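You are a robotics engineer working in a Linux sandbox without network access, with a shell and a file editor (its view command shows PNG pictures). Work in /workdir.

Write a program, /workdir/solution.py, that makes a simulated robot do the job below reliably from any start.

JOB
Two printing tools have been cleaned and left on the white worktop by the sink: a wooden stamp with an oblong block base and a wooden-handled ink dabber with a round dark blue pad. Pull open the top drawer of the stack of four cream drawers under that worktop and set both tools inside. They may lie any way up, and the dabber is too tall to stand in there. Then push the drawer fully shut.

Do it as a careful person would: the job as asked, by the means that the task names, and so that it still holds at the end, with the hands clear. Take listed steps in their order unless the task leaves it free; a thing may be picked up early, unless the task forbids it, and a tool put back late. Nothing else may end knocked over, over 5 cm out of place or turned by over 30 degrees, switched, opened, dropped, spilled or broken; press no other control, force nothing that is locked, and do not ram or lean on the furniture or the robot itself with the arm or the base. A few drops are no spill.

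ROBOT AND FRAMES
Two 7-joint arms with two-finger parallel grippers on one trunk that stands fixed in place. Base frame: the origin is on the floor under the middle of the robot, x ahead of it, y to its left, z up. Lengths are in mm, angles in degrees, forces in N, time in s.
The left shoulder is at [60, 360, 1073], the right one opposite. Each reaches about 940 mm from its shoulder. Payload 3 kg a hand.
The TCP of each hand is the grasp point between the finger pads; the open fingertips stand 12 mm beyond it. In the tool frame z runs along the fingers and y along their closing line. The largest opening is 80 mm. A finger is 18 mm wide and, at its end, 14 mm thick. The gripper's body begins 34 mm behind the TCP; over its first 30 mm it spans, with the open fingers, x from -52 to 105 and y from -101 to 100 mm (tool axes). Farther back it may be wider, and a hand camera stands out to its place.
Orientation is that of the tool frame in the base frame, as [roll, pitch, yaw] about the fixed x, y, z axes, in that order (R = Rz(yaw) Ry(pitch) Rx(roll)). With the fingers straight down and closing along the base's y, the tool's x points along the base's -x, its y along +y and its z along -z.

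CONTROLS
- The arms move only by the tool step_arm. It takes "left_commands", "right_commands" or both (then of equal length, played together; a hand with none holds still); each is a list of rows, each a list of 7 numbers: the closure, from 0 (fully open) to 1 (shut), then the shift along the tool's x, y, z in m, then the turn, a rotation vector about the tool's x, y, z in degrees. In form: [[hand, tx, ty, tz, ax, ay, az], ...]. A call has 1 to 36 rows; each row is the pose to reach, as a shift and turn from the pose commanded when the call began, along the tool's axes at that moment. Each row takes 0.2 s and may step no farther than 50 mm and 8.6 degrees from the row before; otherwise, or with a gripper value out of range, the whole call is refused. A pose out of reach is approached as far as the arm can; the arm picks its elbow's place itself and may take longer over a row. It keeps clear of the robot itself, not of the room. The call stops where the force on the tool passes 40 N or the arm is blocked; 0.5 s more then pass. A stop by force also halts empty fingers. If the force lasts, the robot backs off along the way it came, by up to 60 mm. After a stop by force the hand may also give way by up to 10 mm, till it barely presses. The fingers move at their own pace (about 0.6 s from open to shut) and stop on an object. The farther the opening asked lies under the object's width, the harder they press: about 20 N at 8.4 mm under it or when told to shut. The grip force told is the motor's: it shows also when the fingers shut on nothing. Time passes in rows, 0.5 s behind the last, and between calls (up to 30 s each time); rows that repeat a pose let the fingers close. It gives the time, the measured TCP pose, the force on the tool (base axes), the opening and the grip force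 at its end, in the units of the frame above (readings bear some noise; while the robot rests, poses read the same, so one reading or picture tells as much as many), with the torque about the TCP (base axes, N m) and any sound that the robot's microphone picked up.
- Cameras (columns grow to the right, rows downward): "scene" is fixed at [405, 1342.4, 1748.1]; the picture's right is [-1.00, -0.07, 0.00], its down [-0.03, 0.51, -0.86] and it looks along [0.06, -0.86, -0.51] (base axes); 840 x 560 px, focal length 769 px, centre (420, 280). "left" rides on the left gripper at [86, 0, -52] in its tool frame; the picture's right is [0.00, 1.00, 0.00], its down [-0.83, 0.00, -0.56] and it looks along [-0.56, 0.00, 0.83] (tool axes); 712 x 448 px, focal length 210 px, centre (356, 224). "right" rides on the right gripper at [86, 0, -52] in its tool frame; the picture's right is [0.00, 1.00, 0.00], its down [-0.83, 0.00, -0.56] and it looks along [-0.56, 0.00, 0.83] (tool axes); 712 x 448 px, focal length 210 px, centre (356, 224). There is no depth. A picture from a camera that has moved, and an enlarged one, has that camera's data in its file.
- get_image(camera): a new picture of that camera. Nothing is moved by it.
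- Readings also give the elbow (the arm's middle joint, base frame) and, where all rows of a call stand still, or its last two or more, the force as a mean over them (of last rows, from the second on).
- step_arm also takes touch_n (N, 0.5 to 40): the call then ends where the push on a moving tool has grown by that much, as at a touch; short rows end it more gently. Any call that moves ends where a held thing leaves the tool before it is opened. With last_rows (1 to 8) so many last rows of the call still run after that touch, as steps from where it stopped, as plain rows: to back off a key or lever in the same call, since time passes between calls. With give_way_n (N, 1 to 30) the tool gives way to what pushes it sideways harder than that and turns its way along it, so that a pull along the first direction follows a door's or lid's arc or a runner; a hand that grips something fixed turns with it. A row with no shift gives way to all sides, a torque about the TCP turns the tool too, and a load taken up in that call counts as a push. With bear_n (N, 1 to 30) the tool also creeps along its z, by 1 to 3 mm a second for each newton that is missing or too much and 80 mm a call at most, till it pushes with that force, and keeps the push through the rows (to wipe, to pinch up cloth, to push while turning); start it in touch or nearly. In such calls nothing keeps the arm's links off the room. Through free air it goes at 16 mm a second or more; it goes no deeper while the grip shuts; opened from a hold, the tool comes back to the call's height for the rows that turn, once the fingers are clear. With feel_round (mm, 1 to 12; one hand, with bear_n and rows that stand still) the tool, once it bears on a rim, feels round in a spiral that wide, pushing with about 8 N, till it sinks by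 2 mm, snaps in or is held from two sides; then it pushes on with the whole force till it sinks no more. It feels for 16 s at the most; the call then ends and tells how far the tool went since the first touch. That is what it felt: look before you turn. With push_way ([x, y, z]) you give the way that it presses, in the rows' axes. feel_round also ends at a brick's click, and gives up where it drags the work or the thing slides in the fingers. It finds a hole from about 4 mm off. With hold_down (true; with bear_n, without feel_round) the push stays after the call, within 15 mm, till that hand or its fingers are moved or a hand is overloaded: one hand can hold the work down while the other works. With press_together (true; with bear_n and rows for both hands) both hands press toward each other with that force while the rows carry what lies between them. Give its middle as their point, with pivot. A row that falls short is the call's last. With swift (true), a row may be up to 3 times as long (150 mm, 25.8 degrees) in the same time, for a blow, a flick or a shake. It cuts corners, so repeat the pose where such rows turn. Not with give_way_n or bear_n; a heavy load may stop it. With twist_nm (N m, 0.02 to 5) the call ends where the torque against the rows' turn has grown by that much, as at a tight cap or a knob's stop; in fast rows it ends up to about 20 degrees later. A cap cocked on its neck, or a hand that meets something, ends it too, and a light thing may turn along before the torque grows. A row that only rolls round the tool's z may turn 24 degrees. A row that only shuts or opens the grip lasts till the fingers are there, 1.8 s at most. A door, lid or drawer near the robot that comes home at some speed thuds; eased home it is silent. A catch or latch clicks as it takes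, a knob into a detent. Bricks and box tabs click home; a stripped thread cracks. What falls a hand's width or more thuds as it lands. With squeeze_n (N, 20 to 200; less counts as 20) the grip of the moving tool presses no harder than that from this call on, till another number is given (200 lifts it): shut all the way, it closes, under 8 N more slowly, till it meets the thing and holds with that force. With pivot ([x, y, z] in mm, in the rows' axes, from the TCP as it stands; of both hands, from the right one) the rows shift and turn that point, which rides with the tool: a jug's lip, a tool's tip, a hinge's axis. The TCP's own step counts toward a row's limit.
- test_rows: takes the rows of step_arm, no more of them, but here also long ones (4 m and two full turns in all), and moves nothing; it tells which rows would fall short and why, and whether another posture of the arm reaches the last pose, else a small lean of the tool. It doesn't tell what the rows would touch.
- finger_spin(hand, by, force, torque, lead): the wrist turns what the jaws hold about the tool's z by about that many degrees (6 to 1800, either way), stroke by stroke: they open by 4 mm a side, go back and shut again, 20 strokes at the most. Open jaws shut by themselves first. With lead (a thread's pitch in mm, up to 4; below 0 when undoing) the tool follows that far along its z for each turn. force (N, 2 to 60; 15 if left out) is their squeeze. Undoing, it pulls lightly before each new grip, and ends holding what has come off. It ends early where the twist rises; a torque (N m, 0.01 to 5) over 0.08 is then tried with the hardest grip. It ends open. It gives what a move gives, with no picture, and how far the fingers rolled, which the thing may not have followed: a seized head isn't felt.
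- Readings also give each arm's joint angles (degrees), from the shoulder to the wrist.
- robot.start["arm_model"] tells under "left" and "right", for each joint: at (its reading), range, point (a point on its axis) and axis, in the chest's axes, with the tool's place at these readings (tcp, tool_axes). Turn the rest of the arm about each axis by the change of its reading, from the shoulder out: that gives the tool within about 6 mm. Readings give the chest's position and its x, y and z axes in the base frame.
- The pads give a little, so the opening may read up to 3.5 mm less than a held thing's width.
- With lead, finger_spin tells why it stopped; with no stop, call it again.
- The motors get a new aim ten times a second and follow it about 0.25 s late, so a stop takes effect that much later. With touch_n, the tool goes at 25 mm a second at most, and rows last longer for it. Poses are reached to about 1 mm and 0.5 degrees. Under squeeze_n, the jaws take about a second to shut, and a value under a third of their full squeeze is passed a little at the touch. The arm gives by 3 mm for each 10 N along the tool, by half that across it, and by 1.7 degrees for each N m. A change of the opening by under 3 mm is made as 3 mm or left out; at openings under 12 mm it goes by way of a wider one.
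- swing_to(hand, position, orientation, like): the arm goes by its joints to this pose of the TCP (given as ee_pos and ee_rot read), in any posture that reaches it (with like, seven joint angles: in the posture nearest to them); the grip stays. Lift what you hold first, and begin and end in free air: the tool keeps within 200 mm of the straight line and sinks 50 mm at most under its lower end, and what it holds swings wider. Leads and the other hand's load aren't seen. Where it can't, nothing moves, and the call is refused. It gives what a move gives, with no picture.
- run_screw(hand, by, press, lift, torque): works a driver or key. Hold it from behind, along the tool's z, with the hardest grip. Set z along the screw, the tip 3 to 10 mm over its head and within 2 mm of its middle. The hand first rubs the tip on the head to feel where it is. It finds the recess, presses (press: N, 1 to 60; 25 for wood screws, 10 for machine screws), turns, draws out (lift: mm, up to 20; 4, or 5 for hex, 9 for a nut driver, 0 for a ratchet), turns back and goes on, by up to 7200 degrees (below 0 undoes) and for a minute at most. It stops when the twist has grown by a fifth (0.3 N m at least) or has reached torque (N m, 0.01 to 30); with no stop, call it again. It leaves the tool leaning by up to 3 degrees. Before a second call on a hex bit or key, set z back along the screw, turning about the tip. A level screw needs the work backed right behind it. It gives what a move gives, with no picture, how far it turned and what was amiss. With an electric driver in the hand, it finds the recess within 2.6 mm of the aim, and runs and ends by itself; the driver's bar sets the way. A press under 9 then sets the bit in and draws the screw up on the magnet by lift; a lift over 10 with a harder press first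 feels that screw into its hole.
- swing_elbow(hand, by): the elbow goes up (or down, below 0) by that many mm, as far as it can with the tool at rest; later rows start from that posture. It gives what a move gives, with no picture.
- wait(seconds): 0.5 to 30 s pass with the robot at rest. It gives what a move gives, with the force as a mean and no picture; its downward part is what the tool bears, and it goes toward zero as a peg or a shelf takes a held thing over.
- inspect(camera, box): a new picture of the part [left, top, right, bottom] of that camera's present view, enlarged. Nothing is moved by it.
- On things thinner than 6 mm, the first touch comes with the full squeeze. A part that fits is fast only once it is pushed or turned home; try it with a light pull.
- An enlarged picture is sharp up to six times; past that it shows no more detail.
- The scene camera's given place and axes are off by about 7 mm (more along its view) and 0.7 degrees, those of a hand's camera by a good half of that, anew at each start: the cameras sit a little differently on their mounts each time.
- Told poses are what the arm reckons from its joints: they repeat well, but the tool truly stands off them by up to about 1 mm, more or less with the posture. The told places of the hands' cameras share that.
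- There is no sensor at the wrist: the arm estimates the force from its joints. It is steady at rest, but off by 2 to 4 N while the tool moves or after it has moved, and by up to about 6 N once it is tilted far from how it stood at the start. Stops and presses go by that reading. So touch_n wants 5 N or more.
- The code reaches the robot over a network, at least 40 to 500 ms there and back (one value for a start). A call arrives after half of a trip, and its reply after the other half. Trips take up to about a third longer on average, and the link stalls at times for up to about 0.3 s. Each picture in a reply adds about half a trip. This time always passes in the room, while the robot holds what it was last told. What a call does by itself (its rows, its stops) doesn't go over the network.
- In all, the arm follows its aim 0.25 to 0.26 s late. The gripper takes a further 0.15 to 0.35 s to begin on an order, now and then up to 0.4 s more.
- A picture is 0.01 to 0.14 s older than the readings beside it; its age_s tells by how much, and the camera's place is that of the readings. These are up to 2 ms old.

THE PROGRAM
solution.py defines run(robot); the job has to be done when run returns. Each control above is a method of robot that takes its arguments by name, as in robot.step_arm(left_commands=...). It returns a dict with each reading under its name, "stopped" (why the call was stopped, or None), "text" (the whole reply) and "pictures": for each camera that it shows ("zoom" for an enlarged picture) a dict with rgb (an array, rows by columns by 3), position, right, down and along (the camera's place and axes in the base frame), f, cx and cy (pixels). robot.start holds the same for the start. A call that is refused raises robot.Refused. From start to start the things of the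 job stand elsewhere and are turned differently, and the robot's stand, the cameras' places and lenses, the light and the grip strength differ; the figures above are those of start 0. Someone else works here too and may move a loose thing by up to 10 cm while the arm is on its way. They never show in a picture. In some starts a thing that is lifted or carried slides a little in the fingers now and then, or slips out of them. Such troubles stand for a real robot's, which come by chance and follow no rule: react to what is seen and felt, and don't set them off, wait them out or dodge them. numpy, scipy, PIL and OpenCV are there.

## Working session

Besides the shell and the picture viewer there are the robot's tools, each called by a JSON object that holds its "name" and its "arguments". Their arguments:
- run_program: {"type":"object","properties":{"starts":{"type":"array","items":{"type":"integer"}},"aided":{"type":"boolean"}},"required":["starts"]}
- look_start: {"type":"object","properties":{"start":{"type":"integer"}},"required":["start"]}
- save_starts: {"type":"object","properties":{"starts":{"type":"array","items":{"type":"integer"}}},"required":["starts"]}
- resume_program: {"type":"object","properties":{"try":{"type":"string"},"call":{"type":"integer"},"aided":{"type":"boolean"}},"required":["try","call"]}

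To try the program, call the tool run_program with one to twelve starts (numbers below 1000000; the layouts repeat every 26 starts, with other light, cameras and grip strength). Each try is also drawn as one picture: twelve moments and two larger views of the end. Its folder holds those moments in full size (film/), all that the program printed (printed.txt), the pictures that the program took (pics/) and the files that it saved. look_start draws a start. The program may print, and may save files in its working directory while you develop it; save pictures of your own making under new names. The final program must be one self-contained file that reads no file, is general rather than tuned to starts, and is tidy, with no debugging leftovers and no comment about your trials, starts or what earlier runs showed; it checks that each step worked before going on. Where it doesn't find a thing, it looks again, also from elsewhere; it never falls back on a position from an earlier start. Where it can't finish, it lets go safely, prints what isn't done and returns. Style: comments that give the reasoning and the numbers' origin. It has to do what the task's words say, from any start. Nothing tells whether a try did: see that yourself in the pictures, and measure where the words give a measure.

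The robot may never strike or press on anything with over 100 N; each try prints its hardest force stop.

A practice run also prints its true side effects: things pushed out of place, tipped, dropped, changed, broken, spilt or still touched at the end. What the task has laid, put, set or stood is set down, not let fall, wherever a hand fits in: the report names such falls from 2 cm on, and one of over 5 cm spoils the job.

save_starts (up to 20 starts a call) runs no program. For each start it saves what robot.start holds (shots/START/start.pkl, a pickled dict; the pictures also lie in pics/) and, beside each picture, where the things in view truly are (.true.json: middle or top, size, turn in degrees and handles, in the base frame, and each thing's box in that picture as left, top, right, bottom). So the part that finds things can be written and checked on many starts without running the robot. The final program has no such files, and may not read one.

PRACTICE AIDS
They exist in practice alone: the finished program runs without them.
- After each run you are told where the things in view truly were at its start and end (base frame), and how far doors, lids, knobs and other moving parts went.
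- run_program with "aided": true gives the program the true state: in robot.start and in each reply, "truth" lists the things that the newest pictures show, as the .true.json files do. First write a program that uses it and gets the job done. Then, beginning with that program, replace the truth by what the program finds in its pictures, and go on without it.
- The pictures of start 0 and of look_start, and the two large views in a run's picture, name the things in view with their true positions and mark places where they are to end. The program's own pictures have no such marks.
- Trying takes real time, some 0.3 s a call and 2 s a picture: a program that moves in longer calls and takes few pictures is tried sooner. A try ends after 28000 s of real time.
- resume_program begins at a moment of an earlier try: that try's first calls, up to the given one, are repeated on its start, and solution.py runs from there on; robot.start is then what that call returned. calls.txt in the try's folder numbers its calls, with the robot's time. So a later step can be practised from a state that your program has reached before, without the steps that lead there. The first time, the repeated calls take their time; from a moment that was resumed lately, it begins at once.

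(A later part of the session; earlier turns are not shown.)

```bash
cd /workdir && ls && wc -l src/*.py dev/*.py && cat src/10_base.py src/20_vision.py
```

```text
__pycache__
build.sh
dev
pics
runs
shots
solution.py
src
start0
summ.py
   119 src/10_base.py
   271 src/20_vision.py
   170 src/30_model.py
   109 src/40_hand.py
   584 src/50_job.py
    20 dev/e1.py
    33 dev/e2.py
    31 dev/geo.py
    75 dev/lib0.py
    14 dev/sheet.py
    30 dev/slot2d.py
  1158 dev/solution_v14.py
  1228 dev/solution_v14_dev.py
    30 dev/t1.py
    22 dev/t2.py
    17 dev/t3.py
    50 dev/t4.py
    26 dev/t5.py
    70 dev/tail.py
    25 dev/tb.py
    25 dev/tb2.py
     6 dev/tb3.py
    21 dev/tm.py
    32 dev/tp1.py
    40 dev/tp2.py
    13 dev/tp3.py
    14 dev/tp4.py
    25 dev/tv.py
    17 dev/tv2.py
    18 dev/tv3.py
    14 dev/tv4.py
     7 dev/x1.py
    17 dev/x2.py
     7 dev/x3.py
     9 dev/xr.py
  4347 total
"""Put the stamp and the ink dabber into the top drawer by the sink, and shut it.

The hand cameras find the cabinet by the outline of its worktop and the tools by their
silhouettes. Every motion is picked from a list of candidates by trying it on a model of the
arms and the room first. One hand works at a time while the other is parked.
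Lengths are in mm, angles in degrees, forces in N.
"""
import copy
import itertools
from collections import namedtuple

import cv2
import numpy as np
from scipy.ndimage import map_coordinates
from scipy.spatial.distance import cdist
from scipy.spatial.transform import Rotation

X, Y, Z = np.eye(3)
SIDES = ("left", "right")

# The furniture, measured in pictures, in the cabinet's frame: its origin is on the floor under
# the middle of the shut top drawer's bar, x runs into the cabinet, y to the left, z up.
TOP_Z, TOP_UNDER_Z = 910, 880           # the worktop's faces
TOP_FRONT, TOP_BACK, TOP_END = -3, 596, -262
BASIN_X, BASIN_Y = (129, 480), (358, 830)
BAR_Z, BAR_THICK = 805, 12              # its posts stand at y = +-80
PANEL_X, PANEL_Y, PANEL_Z = (37, 55), 240, (732, 877)       # the drawer's front
BOX_FRONT, BOX_Y, BOX_WALL = 67, 200, 12                    # the inside of the drawer's box
FLOOR_Z, RIM_Z = 768, 845


class Trouble(Exception):
    """A step did not work out; the text says which and how."""


# --------------------------------------------------------------------------------- geometry

def unit(vector):
    return np.asarray(vector, float) / np.linalg.norm(vector)


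def turn(axis, degrees):
    return Rotation.from_rotvec(np.asarray(axis, float) * degrees, degrees=True).as_matrix()


class Pose(namedtuple("Pose", "p R")):
    """A place and a rotation matrix. Poses chain with @ and map points by a call."""

    def __matmul__(self, other):
        return Pose(self(other.p), self.R @ other.R)

    def __call__(self, points):
        return np.asarray(points, float) @ self.R.T + self.p

    def inverse(self):
        return Pose(-self.R.T @ self.p, self.R.T)

    def shifted(self, by):
        return Pose(self.p + by, self.R)

    def backed(self, by):
        """The hand drawn back along its fingers."""
        return self.shifted(-by * self.R[:, 2])


def flat_pose(x, y, yaw):
    return Pose(np.array([x, y, 0.0]), turn(Z, yaw))


def bearing(vector):
    return np.degrees(np.arctan2(vector[1], vector[0]))


def wrapped(degrees):
    return (degrees + 180) % 360 - 180


def pointing(heading, tilt):
    """Fingers down, then tilted toward the heading; the hand's camera is on the near side."""
    return turn(Z, heading) @ turn(Y, 180 - tilt)


def angle(a, b):
    """The turn from one pose to another."""
    return np.degrees(Rotation.from_matrix(a.R.T @ b.R).magnitude())


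def between(start, way, step, degrees):
    """Poses along straight lines through the way, at most a step and so many degrees apart."""
    poses = []
    for end in way:
        spin = Rotation.from_matrix(start.R.T @ end.R).as_rotvec(degrees=True)
        count = max(1, int(np.ceil(max(np.linalg.norm(end.p - start.p) / step, np.linalg.norm(spin) / degrees))))
        poses += [Pose(start.p + (end.p - start.p) * k / count, start.R @ turn(spin, k / count))
                  for k in range(1, count + 1)]
        start = end
    return poses


def grid(*axes):
    return np.stack(np.meshgrid(*axes, indexing="ij"), -1).reshape(-1, len(axes)).astype(float)


def climb(score, start, steps, halvings):
    """Pattern search for the highest score. Returns the place and its score."""
    best, steps = np.array(start, float), np.array(steps, float)
    top = score(best)
    moves = [m for m in np.vstack([np.diag(steps), -np.diag(steps)]) if m.any()]
    for scale in 0.5 ** np.arange(halvings + 1):
        gained = True
        while gained:
            gained = False
            for move in moves:
                value = score(best + move * scale)
                if value > top:
                    best, top, gained = best + move * scale, value, True
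    return best, top


# ----------------------------------------------------------------------------------- seeing

# A hand camera's nominal place, and the tip edge and outer edge of each black pad on the side
# that faces it, with the fingers open (tool frame; means over many pictures).
CAMERA_MOUNT = np.array([86.5, 0.0, -51.7])
PAD_EDGES = [((9, 39 * s, 9.5), (9, 49.5 * s, 9.5), (0, 0, 1)) for s in (-1, 1)] + \
            [((9, 49.5 * s, 9.5), (9, 49.5 * s, -5.5), (0, s, 0)) for s in (-1, 1)]


def edge_samples(edges, pitch):
    """Points along edges (from, to, normal toward the bright side), and their normals."""
    points, normals = [], []
    for a, b, normal in edges:
        a, b = np.array(a, float), np.array(b, float)
        count = int(np.linalg.norm(b - a) / pitch)
        points += [a + (b - a) * (k + 0.5) / count for k in range(count)]
        normals += [normal] * count
    return np.array(points), np.array(normals, float)


def ramp(value, low, high):
    return np.clip((value - low) / (high - low), 0, 1)


class View:
    """A picture with its camera. Pixels are array indices; `seen` is 0 where the hand hides the room."""

    def __init__(self, picture, position=None):
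        self.rgb = np.asarray(picture["rgb"], np.float32)
        axes = np.column_stack([picture["right"], picture["down"], picture["along"]])
        self.camera = Pose(np.array(picture["position"] if position is None else position, float), axes)
        self.f, self.centre = picture["f"], np.array([picture["cx"], picture["cy"]]) - 0.5
        self.seen = np.ones(self.rgb.shape[:2], np.float32)
        # Logarithms turn light and colour cast into offsets. In blue, white stands out best
        # from the cream fronts and the brown floor.
        self.log = np.log(cv2.GaussianBlur(self.rgb, (0, 0), 0.7) + 10)
        self.blue = np.ascontiguousarray(self.log[..., 2])
        # Worktop and walls are the coolest quarter of any picture; cream is 0.16 warmer.
        warm = self.log[..., 0] - self.blue
        self.white = 1 - ramp(warm - np.percentile(warm, 25), 0.06, 0.13)

    def project(self, points):
        local = (points - self.camera.p) @ self.camera.R
        return self.centre + self.f * local[..., :2] / np.maximum(local[..., 2:], 1e-3)

    def on_level(self, pixels, z):
        """Where the pixels' rays meet a level plane (far away where they don't)."""
        flat = (pixels - self.centre) / self.f
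        rays = np.concatenate([flat, np.ones_like(flat[..., :1])], -1) @ self.camera.R.T
        return self.camera.p + rays * (z - self.camera.p[2]) / np.minimum(rays[..., 2:], -1e-3)

    def sample(self, image, points):
        pixels = self.project(points)
        return map_coordinates(image, [pixels[..., 1], pixels[..., 0]], order=1)

    def contrast(self, points, across):
        """How much brighter it is at points + across than at points - across: -1 to 1, 0 if unseen."""
        ends = np.stack([points + across, points - across])
        bright, dark = self.sample(self.blue, ends)
        return np.tanh(2 * (bright - dark)) * (self.sample(self.seen, ends).min(0) > 0.99)

    def hide_hand(self, tool, gap):
        """Blank out the gripper's body and fingers, each with some mm to spare."""
        parts = [grid((-25, 25), (-105, 105), (-55, -31))]
        for s in (-1, 1):
            pad = grid((-11, 11), s * (gap / 2 + np.array([-3, 17])), (-8, 13))
            root = grid((-13, 13), s * (gap / 2 + np.array([6, 32])), (-34,))
            parts += [pad, np.vstack([root, grid((-11, 11), s * (gap / 2 + np.array([4, 18])), (-6,))])]
        for part in parts:
            cv2.fillConvexPoly(self.seen, cv2.convexHull(self.project(tool(part)).astype(np.int32)), 0)


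def find_mount(picture, tool):
    """Where the hand's camera really sits (tool frame), by the open pads in its picture; None if unclear.

    The mount is off by about 3 mm each way, a third of a pad's width. Matching the pads takes
    that error out right where it matters, at the fingertips."""
    view = View(picture, tool(CAMERA_MOUNT))
    points, normals = edge_samples(PAD_EDGES, 1.5)
    offset = np.zeros(3)
    for step, count, reach in ((1.5, 8, 1.3), (0.5, 4, 0.8), (0.15, 4, 0.6)):
        tries = offset + step * grid(*[np.arange(-count, count + 1)] * 3)
        scores = view.contrast(tool(points - tries[:, None]), reach * normals @ tool.R.T).mean(1)
        offset = tries[scores.argmax()]
    return CAMERA_MOUNT + offset if scores.max() > 0.5 else None


def outline_scores(views, edges, places, yaw, reach):
    """Summed contrast along level edges of the cabinet, for each place (x, y) of its origin."""
    points, normals = edge_samples(edges, 20)
    outer = (points[:, 0] == TOP_FRONT) | (points[:, 1] == TOP_END)
    rotation = turn(Z, yaw)
    points, normals = points @ rotation.T + np.insert(places, 2, 0, axis=-1)[..., None, :], normals @ rotation.T
    total = 0
    for view in views:
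        # Seen from outside, the slab's shaded side shows too, so both of its edges count.
        facing = outer & (((points - view.camera.p) * normals).sum(-1) > 0)
        lower = points - facing[..., None] * (TOP_Z - TOP_UNDER_Z) * Z
        step = (view.contrast(points, reach * normals) + view.contrast(lower, reach * normals)) / 2
        # The cabinet's foot is a long edge as well, but it has no white beside it.
        total = total + (step * view.sample(view.white, points + 2 * reach * normals)).sum(-1)
    return total


FRONT_EDGE = [((TOP_FRONT, TOP_END, TOP_Z), (TOP_FRONT, BASIN_Y[1], TOP_Z), X)]
END_EDGE = [((TOP_FRONT, TOP_END, TOP_Z), (TOP_BACK, TOP_END, TOP_Z), Y)]
BASIN_EDGES = [((BASIN_X[0], BASIN_Y[0] + 40, TOP_Z), (BASIN_X[0], BASIN_Y[1] - 40, TOP_Z), -X)] + \
              [((BASIN_X[0] + 40, y, TOP_Z), (BASIN_X[1] - 40, y, TOP_Z), n) for y, n in zip(BASIN_Y, (-Y, Y))]
OUTLINE = FRONT_EDGE + END_EDGE + BASIN_EDGES


def find_cabinet(views):
    """The cabinet's frame from the worktop's front edge, its end and the basin; None if unclear."""
    # Long edges ahead of the robot are candidates for the front; the rest of the outline
    # settles which one it is and where along it the drawers are.
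    endless = [((TOP_FRONT, -900, TOP_Z), (TOP_FRONT, 900, TOP_Z), X)]
    distances, yaws = np.arange(200, 900, 6.0), np.arange(-90, 90, 1.0)
    lines = np.array([outline_scores(views, endless, np.outer(distances, turn(Z, yaw)[:2, 0]), yaw, 6) for yaw in yaws])
    found = []
    for _ in range(6):
        i, j = np.unravel_index(lines.argmax(), lines.shape)
        lines[max(i - 4, 0):i + 5, max(j - 3, 0):j + 4] = -np.inf
        places = flat_pose(0, 0, yaws[i])(grid([distances[j]], np.arange(-800, 800, 5), [0]))[:, :2]
        best = [*places[outline_scores(views, OUTLINE, places, yaws[i], 8).argmax()], yaws[i]]
        for reach in (6, 3):
            best, score = climb(lambda c: outline_scores(views, OUTLINE, c[:2], c[2], reach), best, (3, 3, 0.4), 3)
        found.append((score, tuple(best)))
    best = np.array(max(found)[1])
    front, rest = (outline_scores(views, e, best[:2], best[2], 6) for e in (FRONT_EDGE, END_EDGE + BASIN_EDGES))
    # A clear edge scores nearly 1 for each 20 mm, so this asks for some 30 cm of each kind.
    return flat_pose(*best) if min(front, rest) > 15 else None


def lathe(*profile):
    """Points round a turned part, from its (height, radius) pairs."""
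    angles = np.radians(np.arange(0, 360, 22.5))
    return np.array([(r * np.cos(a), r * np.sin(a), z) for z, r in profile for a in angles])


RUBBER, WOOD, BLUE = range(3)

# The tools, measured in close-ups, standing on z = 0. parts: convex pieces with their colours.
# rests: the turns from upright in which one can lie still. balls: (x, y, z, radius) that fill it.
# holds: height on the handle, tilt of the hand and mm short of the handle's middle, for taking it
# as it stands, the best first. More tilt reaches farther but brings the camera down to the
# surface, so it needs a higher hold; the last is by the fingertips, at the arm's full stretch.
# The dabber is taken at a slant so that a turn of the wrist lays it down.
Shape = namedtuple("Shape", "name parts rests balls holds")
DABBER = Shape("ink dabber",
               [(lathe((0, 17.8), (10.8, 22.2), (23.2, 9.2)), BLUE), (lathe((23.2, 8.2), (70, 8.2)), WOOD),
                (lathe((70, 8.2), (85.2, 12), (95, 3)), WOOD)],
               [np.eye(3), turn(Y, 98)],
               np.array([(x, y, 10, 10) for x, y in ((14, 0), (-14, 0), (0, 14), (0, -14))]
                        + [(0, 0, z, 10) for z in (30, 45, 60)] + [(0, 0, 83, 13)], float),
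               [(60, 45, 0), (80, 48, 0), (80, 60, 0), (80, 30, 0), (87, 62, 8)])
STAMP = Shape("stamp",
              [(grid((-28, 28), (-12, 12), (0, 3.8)), RUBBER), (grid((-31, 31), (-14.5, 14.5), (3.8, 20)), WOOD),
               (lathe((20, 7), (46, 6)), WOOD), (lathe((46, 6), (59.2, 11.5), (70, 3.8)), WOOD)],
              [np.eye(3), turn(X, 93), turn(Y, 90), turn(Y, 116.6)],
              np.array([(x, y, 10, 10) for x in (-23, 0, 23) for y in (-7, 7)]
                       + [(0, 0, 35, 9), (0, 0, 58, 12.5)], float),
              [(49, 15, 0), (49, 30, 0), (49, 0, 0), (57, 45, 0), (61, 53, 0), (64, 56, 8)])
TOOLS = (STAMP, DABBER)


def corners(shape):
    return np.vstack([points for points, _ in shape.parts])


def resting(shape, rotation, x, y, level):
    """The pose of a tool so turned, on a level, with the middle of its axis over (x, y)."""
    points = corners(shape)
    middle = rotation[:, 2] * points[:, 2].max() / 2
    return Pose(np.array([x - middle[0], y - middle[1], level - (points @ rotation[2]).min()]), rotation)


def colour_maps(view, white_points):
    """How wooden and how dark blue each pixel is (0 to 1), against the white at those points."""
    seen = white_points[view.sample(view.seen, white_points) > 0.99]
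    white = [np.median(view.sample(view.log[..., c], seen) if len(seen) > 20 else view.log[..., c]) for c in range(3)]
    red, green, blue = np.moveaxis(view.log - np.float32(white), -1, 0)
    warm = red - blue
    # In these logarithms the wood has red 0.9 over blue, with green about half way between;
    # the red bottle's green is as low as its blue. The pad is dark with blue 0.4 over red, or
    # less where it is close to black.
    wood = ramp(warm, 0.3, 0.6) * ramp((green - blue) / np.maximum(warm, 0.1), 0.15, 0.3)
    return wood * view.seen, ramp(-warm - green / 10, 0.15, 0.3) * ramp(-green, 0.5, 0.9) * view.seen


class Patch:
    """The colour maps of a view round one place, at about a pixel per mm, to lay silhouettes on."""
    SIZE = 260

    def __init__(self, view, maps, place):
        self.view, self.middle = view, view.project(place)
        self.zoom = np.linalg.norm(place - view.camera.p) / view.f * (unit(place - view.camera.p) @ view.camera.R[:, 2]) ** 1.5
        warp = np.column_stack([np.eye(2) * self.zoom, self.SIZE / 2 - self.middle * self.zoom])
        self.seen, self.wood, self.blue = (cv2.warpAffine(m, warp, (self.SIZE, self.SIZE)) for m in (view.seen, *maps))
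        self.gain = {WOOD: 2 * self.wood - self.seen, BLUE: 2 * self.blue - self.seen}

    def draw(self, shape, pose):
        labels = np.zeros((self.SIZE, self.SIZE), np.uint8)
        parts = [(pose(points), colour) for points, colour in shape.parts]
        for points, colour in sorted(parts, key=lambda part: -np.linalg.norm(part[0].mean(0) - self.view.camera.p)):
            pixels = np.clip((self.view.project(points) - self.middle) * self.zoom + self.SIZE / 2, -1e4, 1e4)
            cv2.fillConvexPoly(labels, cv2.convexHull((pixels * 16).astype(np.int32)), colour, shift=4)
        return labels

    def score(self, shape, pose):
        labels = self.draw(shape, pose)
        return sum(float(gain[labels == colour].sum()) for colour, gain in self.gain.items())

    def overlap(self, shape, pose):
        """Pixels that agree, and pixels that either the silhouette or the colours close round it claim."""
        labels = self.draw(shape, pose)
        rim = (cv2.dilate(labels, np.ones((17, 17))) > 0) & (labels == 0)
        agree = self.wood[labels == WOOD].sum() + self.blue[labels == BLUE].sum()
        return np.array([agree, self.seen[labels > 0].sum() + (self.wood + self.blue)[rim].sum()])


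# A level on which a tool may be: its height, and its x and y ranges in the cabinet's frame.
Surface = namedtuple("Surface", "z x y")
WORKTOP = Surface(TOP_Z, (TOP_FRONT, TOP_BACK), (TOP_END, BASIN_Y[0]))
Sighting = namedtuple("Sighting", "shape pose upright level match")


def covers(surface, points, spare=0):
    return ((points[..., 0] > surface.x[0] - spare) & (points[..., 0] < surface.x[1] + spare)
            & (points[..., 1] > surface.y[0] - spare) & (points[..., 1] < surface.y[1] + spare))


def find_tool(shape, views, cabinet, surface, before=None):
    """The best fit of a tool's silhouette, in any way that it can rest, to the colours seen on a surface."""
    whites = cabinet(grid(np.linspace(*surface.x, 16), np.linspace(*surface.y, 16), [surface.z]))
    maps = [colour_maps(view, whites) for view in views]
    blobs = [[before.pose(corners(shape)[:, 2].max() / 2 * Z)]] if before else []
    for view, (wood, blue) in zip(views, maps):
        mask = cv2.morphologyEx((wood + blue > 0.5).astype(np.uint8), cv2.MORPH_CLOSE, np.ones((5, 5)))
        count, labels, stats, middles = cv2.connectedComponentsWithStats(mask)
        for k in range(1, count):
            # The blob's middle may be on a tool's foot, half way up or on its knob.
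            places = [view.on_level(middles[k], surface.z + height) for height in (30, 10, 55)]
            area = stats[k, cv2.CC_STAT_AREA] * ((places[0] - view.camera.p) @ view.camera.R[:, 2] / view.f) ** 2
            # A tool shows 1000 to 3000 square mm; parts of it may be hidden, or both may overlap.
            if (300 < area < 20000 and covers(surface, cabinet.inverse()(places[0]), 60)
                    and wood[labels == k].mean() > 0.2 and all(np.linalg.norm(places[0] - b[0]) > 25 for b in blobs)):
                blobs.append(places)
    best = None
    for places in blobs:
        patches = [Patch(view, m, places[0]) for view, m in zip(views, maps) if (places[0] - view.camera.p) @ view.camera.R[:, 2] > 50]
        for rest in shape.rests if patches else ():
            upright = rest[2, 2] > 0.99

            def posed(c):
                return resting(shape, turn(Z, c[2]) @ rest, c[0], c[1], surface.z)

            def score(c):
                return sum(patch.score(shape, posed(c)) for patch in patches)

            yaws = range(0, 360, 30) if not upright else range(0, 180, 45) if shape is STAMP else [0]
            spin = 15 * (len(yaws) > 1)
            rough = [climb(score, (*place[:2], yaw), (16, 16, 0), 1) for yaw in yaws for place in places[:3 if upright else 1]]
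            fits = [climb(score, c, (6, 6, spin), 4) for c, _ in sorted(rough, key=lambda r: -r[1])[:2]]
            pose = posed(max(fits, key=lambda fit: fit[1])[0])
            agree, claimed = sum(patch.overlap(shape, pose) for patch in patches)
            # The added area keeps a tool that is mostly hidden from matching on a few pixels.
            match = agree / (claimed + 100)
            if covers(surface, cabinet.inverse()(pose(30 * Z)), 10) and (best is None or match > best.match):
                best = Sighting(shape, pose, upright, surface.z, match)
    return best if best and best.match > 0.5 else None
```

```bash
cd /workdir && cat src/30_model.py src/40_hand.py
```

```text
# ------------------------------------------------------------------- the arms and the room

def stuffed(x, y, z, radius):
    """Balls (x, y, z, radius) that fill a box given by its ranges."""
    axes = [np.linspace(min(r) + radius, max(r) - radius, int(np.ceil(np.ptp(r) / radius / 2))) for r in (x, y, z)]
    return np.insert(grid(*axes), 3, radius, axis=1)


def moved(pose, balls):
    return np.column_stack([pose(balls[:, :3]), balls[:, 3]])


# The hand in its tool frame, measured with the other hand's camera: body, plug, camera,
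# camera stalk, flange and the last link. The left finger is given as when shut.
HAND = np.vstack([stuffed((-21, 21), (-102, 102), (-64, -34), 9), stuffed((-31, 31), (-102, 102), (-108, -64), 14),
                  stuffed((-56, -30), (-17, 17), (-86, -47), 9),
                  [(x, y, z, 7) for x, z in ((85, -60), (95, -55), (104, -67), (92, -75)) for y in (-10, 10)],
                  np.linspace((40, 0, -93, 10), (80, 0, -76, 10), 3),
                  np.insert(lathe((-120, 35))[::2], 3, 13, axis=1), np.linspace((0, 0, -160, 50), (0, 0, -255, 52), 4)])
FINGER = np.vstack([stuffed((-9, 9), (0, 14), (-8, 12), 5), stuffed((-12, 12), (5, 29), (-34, -8), 8)])


class Arm:
    """One arm's kinematics, from the model that the robot tells."""

    def __init__(self, start, side):
        model = start["arm_model"][side]
        chest = Pose(np.array(start["chest position"]), np.array(start["chest axes"]).T)
        self.at, (self.low, self.high) = np.array(model["at"]), np.array(model["range"]).T
        self.points = chest(model["point"])
        self.shoulder = self.points[1]
        self.axes = np.array([chest.R @ unit(axis) for axis in model["axis"]])
        self.crosses = np.array([np.cross(np.eye(3), axis) for axis in self.axes])
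        self.tool = chest @ Pose(np.array(model["tcp"]), Rotation.from_matrix(np.array(model["tool_axes"]).T).as_matrix())

    def chain(self, joints):
        """The tool's pose, and a point on each joint's axis with that axis."""
        angles = np.radians(joints - self.at)[:, None, None]
        turns = np.eye(3) + np.sin(angles) * self.crosses + (1 - np.cos(angles)) * self.crosses @ self.crosses
        shift, rotation, points, axes = np.zeros(3), np.eye(3), [], []
        for point, axis, own in zip(self.points, self.axes, turns):
            points.append(rotation @ point + shift)
            axes.append(rotation @ axis)
            rotation = rotation @ own
            shift = points[-1] - rotation @ point
        return Pose(shift, rotation) @ self.tool, np.array(points), np.array(axes)

    def solve(self, pose, joints):
        """Joint angles for a pose, by damped least squares from the given ones; None if out of reach."""
        for _ in range(30):
            tool, points, axes = self.chain(joints)
            # 300 mm weigh as much as a radian.
            error = np.r_[(pose.p - tool.p) / 300, Rotation.from_matrix(pose.R @ tool.R.T).as_rotvec()]
            if np.abs(error).max() < 0.004:
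                return joints
            jacobian = np.vstack([np.cross(axes, tool.p - points).T / 300, axes.T])
            step = np.degrees(jacobian.T @ np.linalg.solve(jacobian @ jacobian.T + 0.003 * np.eye(6), error))
            joints = np.clip(joints + step * min(1, 20 / np.abs(step).max()), self.low + 3, self.high - 3)
        return None

    def slack(self, joints):
        """Degrees to the nearest joint's end. The elbow's last ones, before the arm is straight, count half."""
        return min(*(joints - self.low), *(self.high - joints), (joints[3] - 22) / 2)

    def balls(self, joints, gap):
        """Balls that fill the arm and the hand, from the upper arm on."""
        tool, points, axes = self.chain(joints)
        shoulder, upper, elbow, wrist = points[1:5]
        links = [(shoulder + (upper - shoulder) * k, 75) for k in (0.6, 1)]
        # The forearm runs along the fifth axis, which passes the elbow at 82 mm.
        forearm = axes[4] * ((elbow - wrist) @ axes[4])
        links += [(wrist + forearm * k, radius) for k, radius in ((0.25, 85), (0.45, 80), (0.65, 70), (0.85, 70))]
        links += [(elbow + 45 * s * axes[3], 70) for s in (-1, 1)]
        # Toward the wrist it bulges to one side of the sixth axis, where that joint's motor sits.
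        links += [(wrist + forearm * k + aside * axes[5], radius)
                  for k, aside, radius in ((0, -10, 55), (0, 40, 55), (0, 85, 50), (0.15, 80, 45), (0.3, 60, 50))]
        finger = FINGER + (0, gap / 2, 0, 0)
        return np.vstack([[(*p, r) for p, r in links], moved(tool, np.vstack([HAND, finger, finger * (1, -1, 1, 1)]))])


def box_clearance(balls, boxes):
    """The least distance from the balls to boxes that are given by their x, y and z ranges."""
    outside = np.maximum(np.maximum(boxes[:, :, 0] - balls[:, None, :3], balls[:, None, :3] - boxes[:, :, 1]), 0)
    return (np.sqrt((outside ** 2).sum(-1)).min(1) - balls[:, 3]).min()


# The robot's own platform, arm bases and mast (base frame).
TRUNK = np.array([((-180, 170), (-495, 495), (0, 740)), ((-60, 150), (275, 445), (740, 1040)),
                  ((-60, 150), (-445, -275), (740, 1040)), ((-200, -120), (-40, 40), (740, 2000))], float)
# Cabinet frame: the worktop, the cabinet, its lower bars, the fronts under the sink and their bars,
# the back wall, the side wall with its board, the rail on it, the strip where bottle and tap stand.
FURNITURE = np.array([((TOP_FRONT, TOP_BACK), (TOP_END, 2000), (TOP_UNDER_Z, TOP_Z)),
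                      ((PANEL_X[1], TOP_BACK), (TOP_END, 2000), (0, TOP_UNDER_Z)),
                      ((-6, PANEL_X[1]), (TOP_END, 2000), (0, PANEL_Z[0] - 60)),
                      (PANEL_X, (PANEL_Y, 2000), (0, TOP_UNDER_Z)),
                      ((-6, PANEL_X[1]), (PANEL_Y + 30, 2000), (0, PANEL_Z[0])),
                      ((TOP_BACK, 2000), (-2000, 2000), (0, 3000)), ((-150, 2000), (-2000, -545), (0, 3000)),
                      ((-120, 320), (-560, -480), (900, 1000)), ((468, TOP_BACK), (TOP_END, 2000), (TOP_Z, 1150))], float)


def drawer_boxes(opening):
    """The drawer's front and the box's floor, front wall and side walls, pulled out that far."""
    outer, length = BOX_Y + BOX_WALL, (PANEL_X[1], 560)
    boxes = np.array([(PANEL_X, (-PANEL_Y, PANEL_Y), PANEL_Z), (length, (-outer, outer), (PANEL_Z[0], FLOOR_Z)),
                      ((PANEL_X[1], BOX_FRONT), (-outer, outer), (FLOOR_Z, RIM_Z)),
                      (length, (-outer, -BOX_Y), (FLOOR_Z, RIM_Z)), (length, (BOX_Y, outer), (FLOOR_Z, RIM_Z))], float)
    boxes[:, 0] -= opening
    return boxes


class Room:
    """What a moving arm has to keep off: the trunk, the furniture, and balls for all else."""

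    def __init__(self, cabinet, opening, things):
        self.inward, self.things = cabinet.inverse(), things
        self.boxes = np.vstack([FURNITURE, drawer_boxes(opening)])

    def clearance(self, balls):
        loose = cdist(balls[:, :3], self.things[:, :3]) - balls[:, 3:] - self.things[:, 3]
        return min(box_clearance(balls, TRUNK), box_clearance(moved(self.inward, balls), self.boxes), loose.min())


class Trial:
    """A motion tried on the model, with its least clearance and its least slack in a joint."""

    def __init__(self, arm, joints):
        # More than 15 mm or 20 degrees to spare makes a motion no better.
        self.arm, self.joints, self.clearance, self.slack = arm, joints, 15, 20

    def __bool__(self):
        return bool(self.clearance > 0 and self.slack > 4)

    @property
    def merit(self):
        return self.clearance + self.slack / 2

    @property
    def pose(self):
        return self.arm.chain(self.joints)[0]

    def visit(self, joints, room, gap, margin=0):
        if joints is None:
            self.slack = 0
        else:
            self.joints, self.slack = joints, min(self.slack, self.arm.slack(joints))
            self.clearance = min(self.clearance, room.clearance(self.arm.balls(joints, gap)) - margin)

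    def line(self, way, room, gap, load=None):
        """This motion, then straight lines through the poses. The load is balls in the tool frame."""
        more = copy.copy(self)
        # Half a turn might be made the other way round than it was tried.
        if any(angle(a, b) > 170 for a, b in zip([self.pose, *way], way)):
            more.slack = 0
        for pose in between(self.pose, way, 25, 10) if more else ():
            more.visit(self.arm.solve(pose, more.joints), room, gap)
            if load is not None:
                more.clearance = min(more.clearance, room.clearance(moved(pose, load)))
            if not more:
                break
        return more

    def swing(self, joints, room, gap):
        """This motion, then all joints at once. A swing is fast, so it gets 20 mm more room."""
        more = copy.copy(self)
        for step in np.linspace(self.joints, joints, 16)[1:]:
            if more:
                more.visit(step, room, gap, 20)
        return more


# ---------------------------------------------------------------------------------- the hands

OPEN = 80
CRUISE_Z = 1120     # a hand this high, camera and all, passes over the standing tools


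def raised(pose, z):
    return pose.shifted(max(z - pose.p[2], 0) * Z)


class Hand:
    """One arm of the real robot. Rows count from the commanded pose, so that is kept as `aim`."""

    def __init__(self, robot, side):
        self.robot, self.side, self.arm = robot, side, Arm(robot.start, side)
        self.sign = 1 if side == "left" else -1
        self.read(robot.start)
        self.aim, self.closure, self.mount, self.home = self.pose, 0.0, None, self.joints

    def read(self, reply):
        rotation = Rotation.from_euler("xyz", reply[f"{self.side}_ee_rot"], degrees=True).as_matrix()
        self.pose = Pose(np.array(reply[f"{self.side}_ee_pos"], float), rotation)
        self.joints, self.gap = np.array(reply[f"{self.side}_joint angles"], float), reply[f"{self.side}_finger_gap"]
        self.heard_click = "heard: click" in reply["text"]

    def order(self, control, **arguments):
        try:
            return getattr(self.robot, control)(**arguments)
        except self.robot.Refused as refusal:
            raise Trouble(f"{control} was refused for the {self.side} hand ({refusal})") from None

    def trial(self):
        return Trial(self.arm, self.joints)

    def rows(self, poses):
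        steps = [self.aim.inverse() @ pose for pose in poses]
        rows = [np.r_[self.closure, s.p / 1000, Rotation.from_matrix(s.R).as_rotvec(degrees=True)] for s in steps]
        return {f"{self.side}_commands": np.array(rows).tolist()}

    def reaches(self, way):
        """Whether the robot itself finds the way within reach and clear of its body."""
        reply = self.order("test_rows", **self.rows(between(self.aim, way, 45, 8)[:36]))
        return "fall short: row" not in reply["text"]

    def play(self, poses, **options):
        """Run rows. True if they ended at the touch asked for; any other early end is trouble."""
        for k in range(0, len(poses), 36):
            reply = self.order("step_arm", **self.rows(poses[k:k + 36]), **options)
            self.read(reply)
            self.aim = poses[k:k + 36][-1]
            if reply["stopped"] or ("out of reach" in reply["text"] and np.linalg.norm(self.pose.p - self.aim.p) > 4):
                self.aim = self.pose
                if "as much as was asked" in (reply["stopped"] or ""):
                    return True
                raise Trouble(f"the {self.side} hand stopped early ({reply['stopped'] or 'out of reach'})")
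        return False

    def move(self, way, step=35):
        """Straight lines; a row's rest at each corner keeps the arm from cutting it."""
        poses = []
        for start, end in zip([self.aim, *way], way):
            poses += between(start, [end], step, 7) + [end]
        self.play(poses)

    def feel(self, way, force, step=4):
        """Go slowly till the push has grown by that force. True if it has."""
        return self.play(between(self.aim, way, step, 2), touch_n=force)

    def back_out(self, way):
        """Go back to the start of a way, from wherever on it the hand is."""
        corners = np.array([pose.p for pose in way])
        apart = np.linalg.norm(corners - self.pose.p, axis=1)
        detours = apart[:-1] + apart[1:] - np.linalg.norm(np.diff(corners, axis=0), axis=1)
        self.move(way[detours.argmin()::-1], step=25)

    def swing(self, joints):
        """Go by the joints, in legs so short that swing_to has no cause to leave the way that was tried."""
        legs = int(np.abs(joints - self.joints).max() // 50) + 1
        for stop in np.linspace(self.joints, joints, legs + 1)[1:]:
            pose = self.arm.chain(stop)[0]
            orientation = Rotation.from_matrix(pose.R).as_euler("xyz", degrees=True)
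            reply = self.order("swing_to", hand=self.side, position=pose.p.tolist(), orientation=orientation.tolist(),
                               like=stop.tolist())
            self.read(reply)
            self.aim = self.pose
            if reply["stopped"] or np.linalg.norm(self.pose.p - pose.p) > 20:
                raise Trouble(f"the {self.side} arm did not finish its swing ({reply['stopped']})")

    def set_gap(self, gap):
        """Open the fingers that far; at 0 they hold with 40 N, which wood and steel bear well."""
        if self.closure != 1 - gap / OPEN:
            self.closure = 1 - gap / OPEN
            self.play([self.aim] * 3, squeeze_n=40)

    @property
    def holds(self):
        """Bar and handles are 12 to 27 mm thick, and the pads give by up to 3.5 mm."""
        return self.closure == 1 and 7 < self.gap < 35

    def look(self, picture=None):
        if picture is None:
            picture = self.order("get_image", camera=self.side)["pictures"][self.side]
        if self.mount is None and self.gap > OPEN - 2:
            self.mount = find_mount(picture, self.pose)
        view = View(picture, self.pose(CAMERA_MOUNT if self.mount is None else self.mount))
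        view.hide_hand(self.pose, self.gap)
        return view
```

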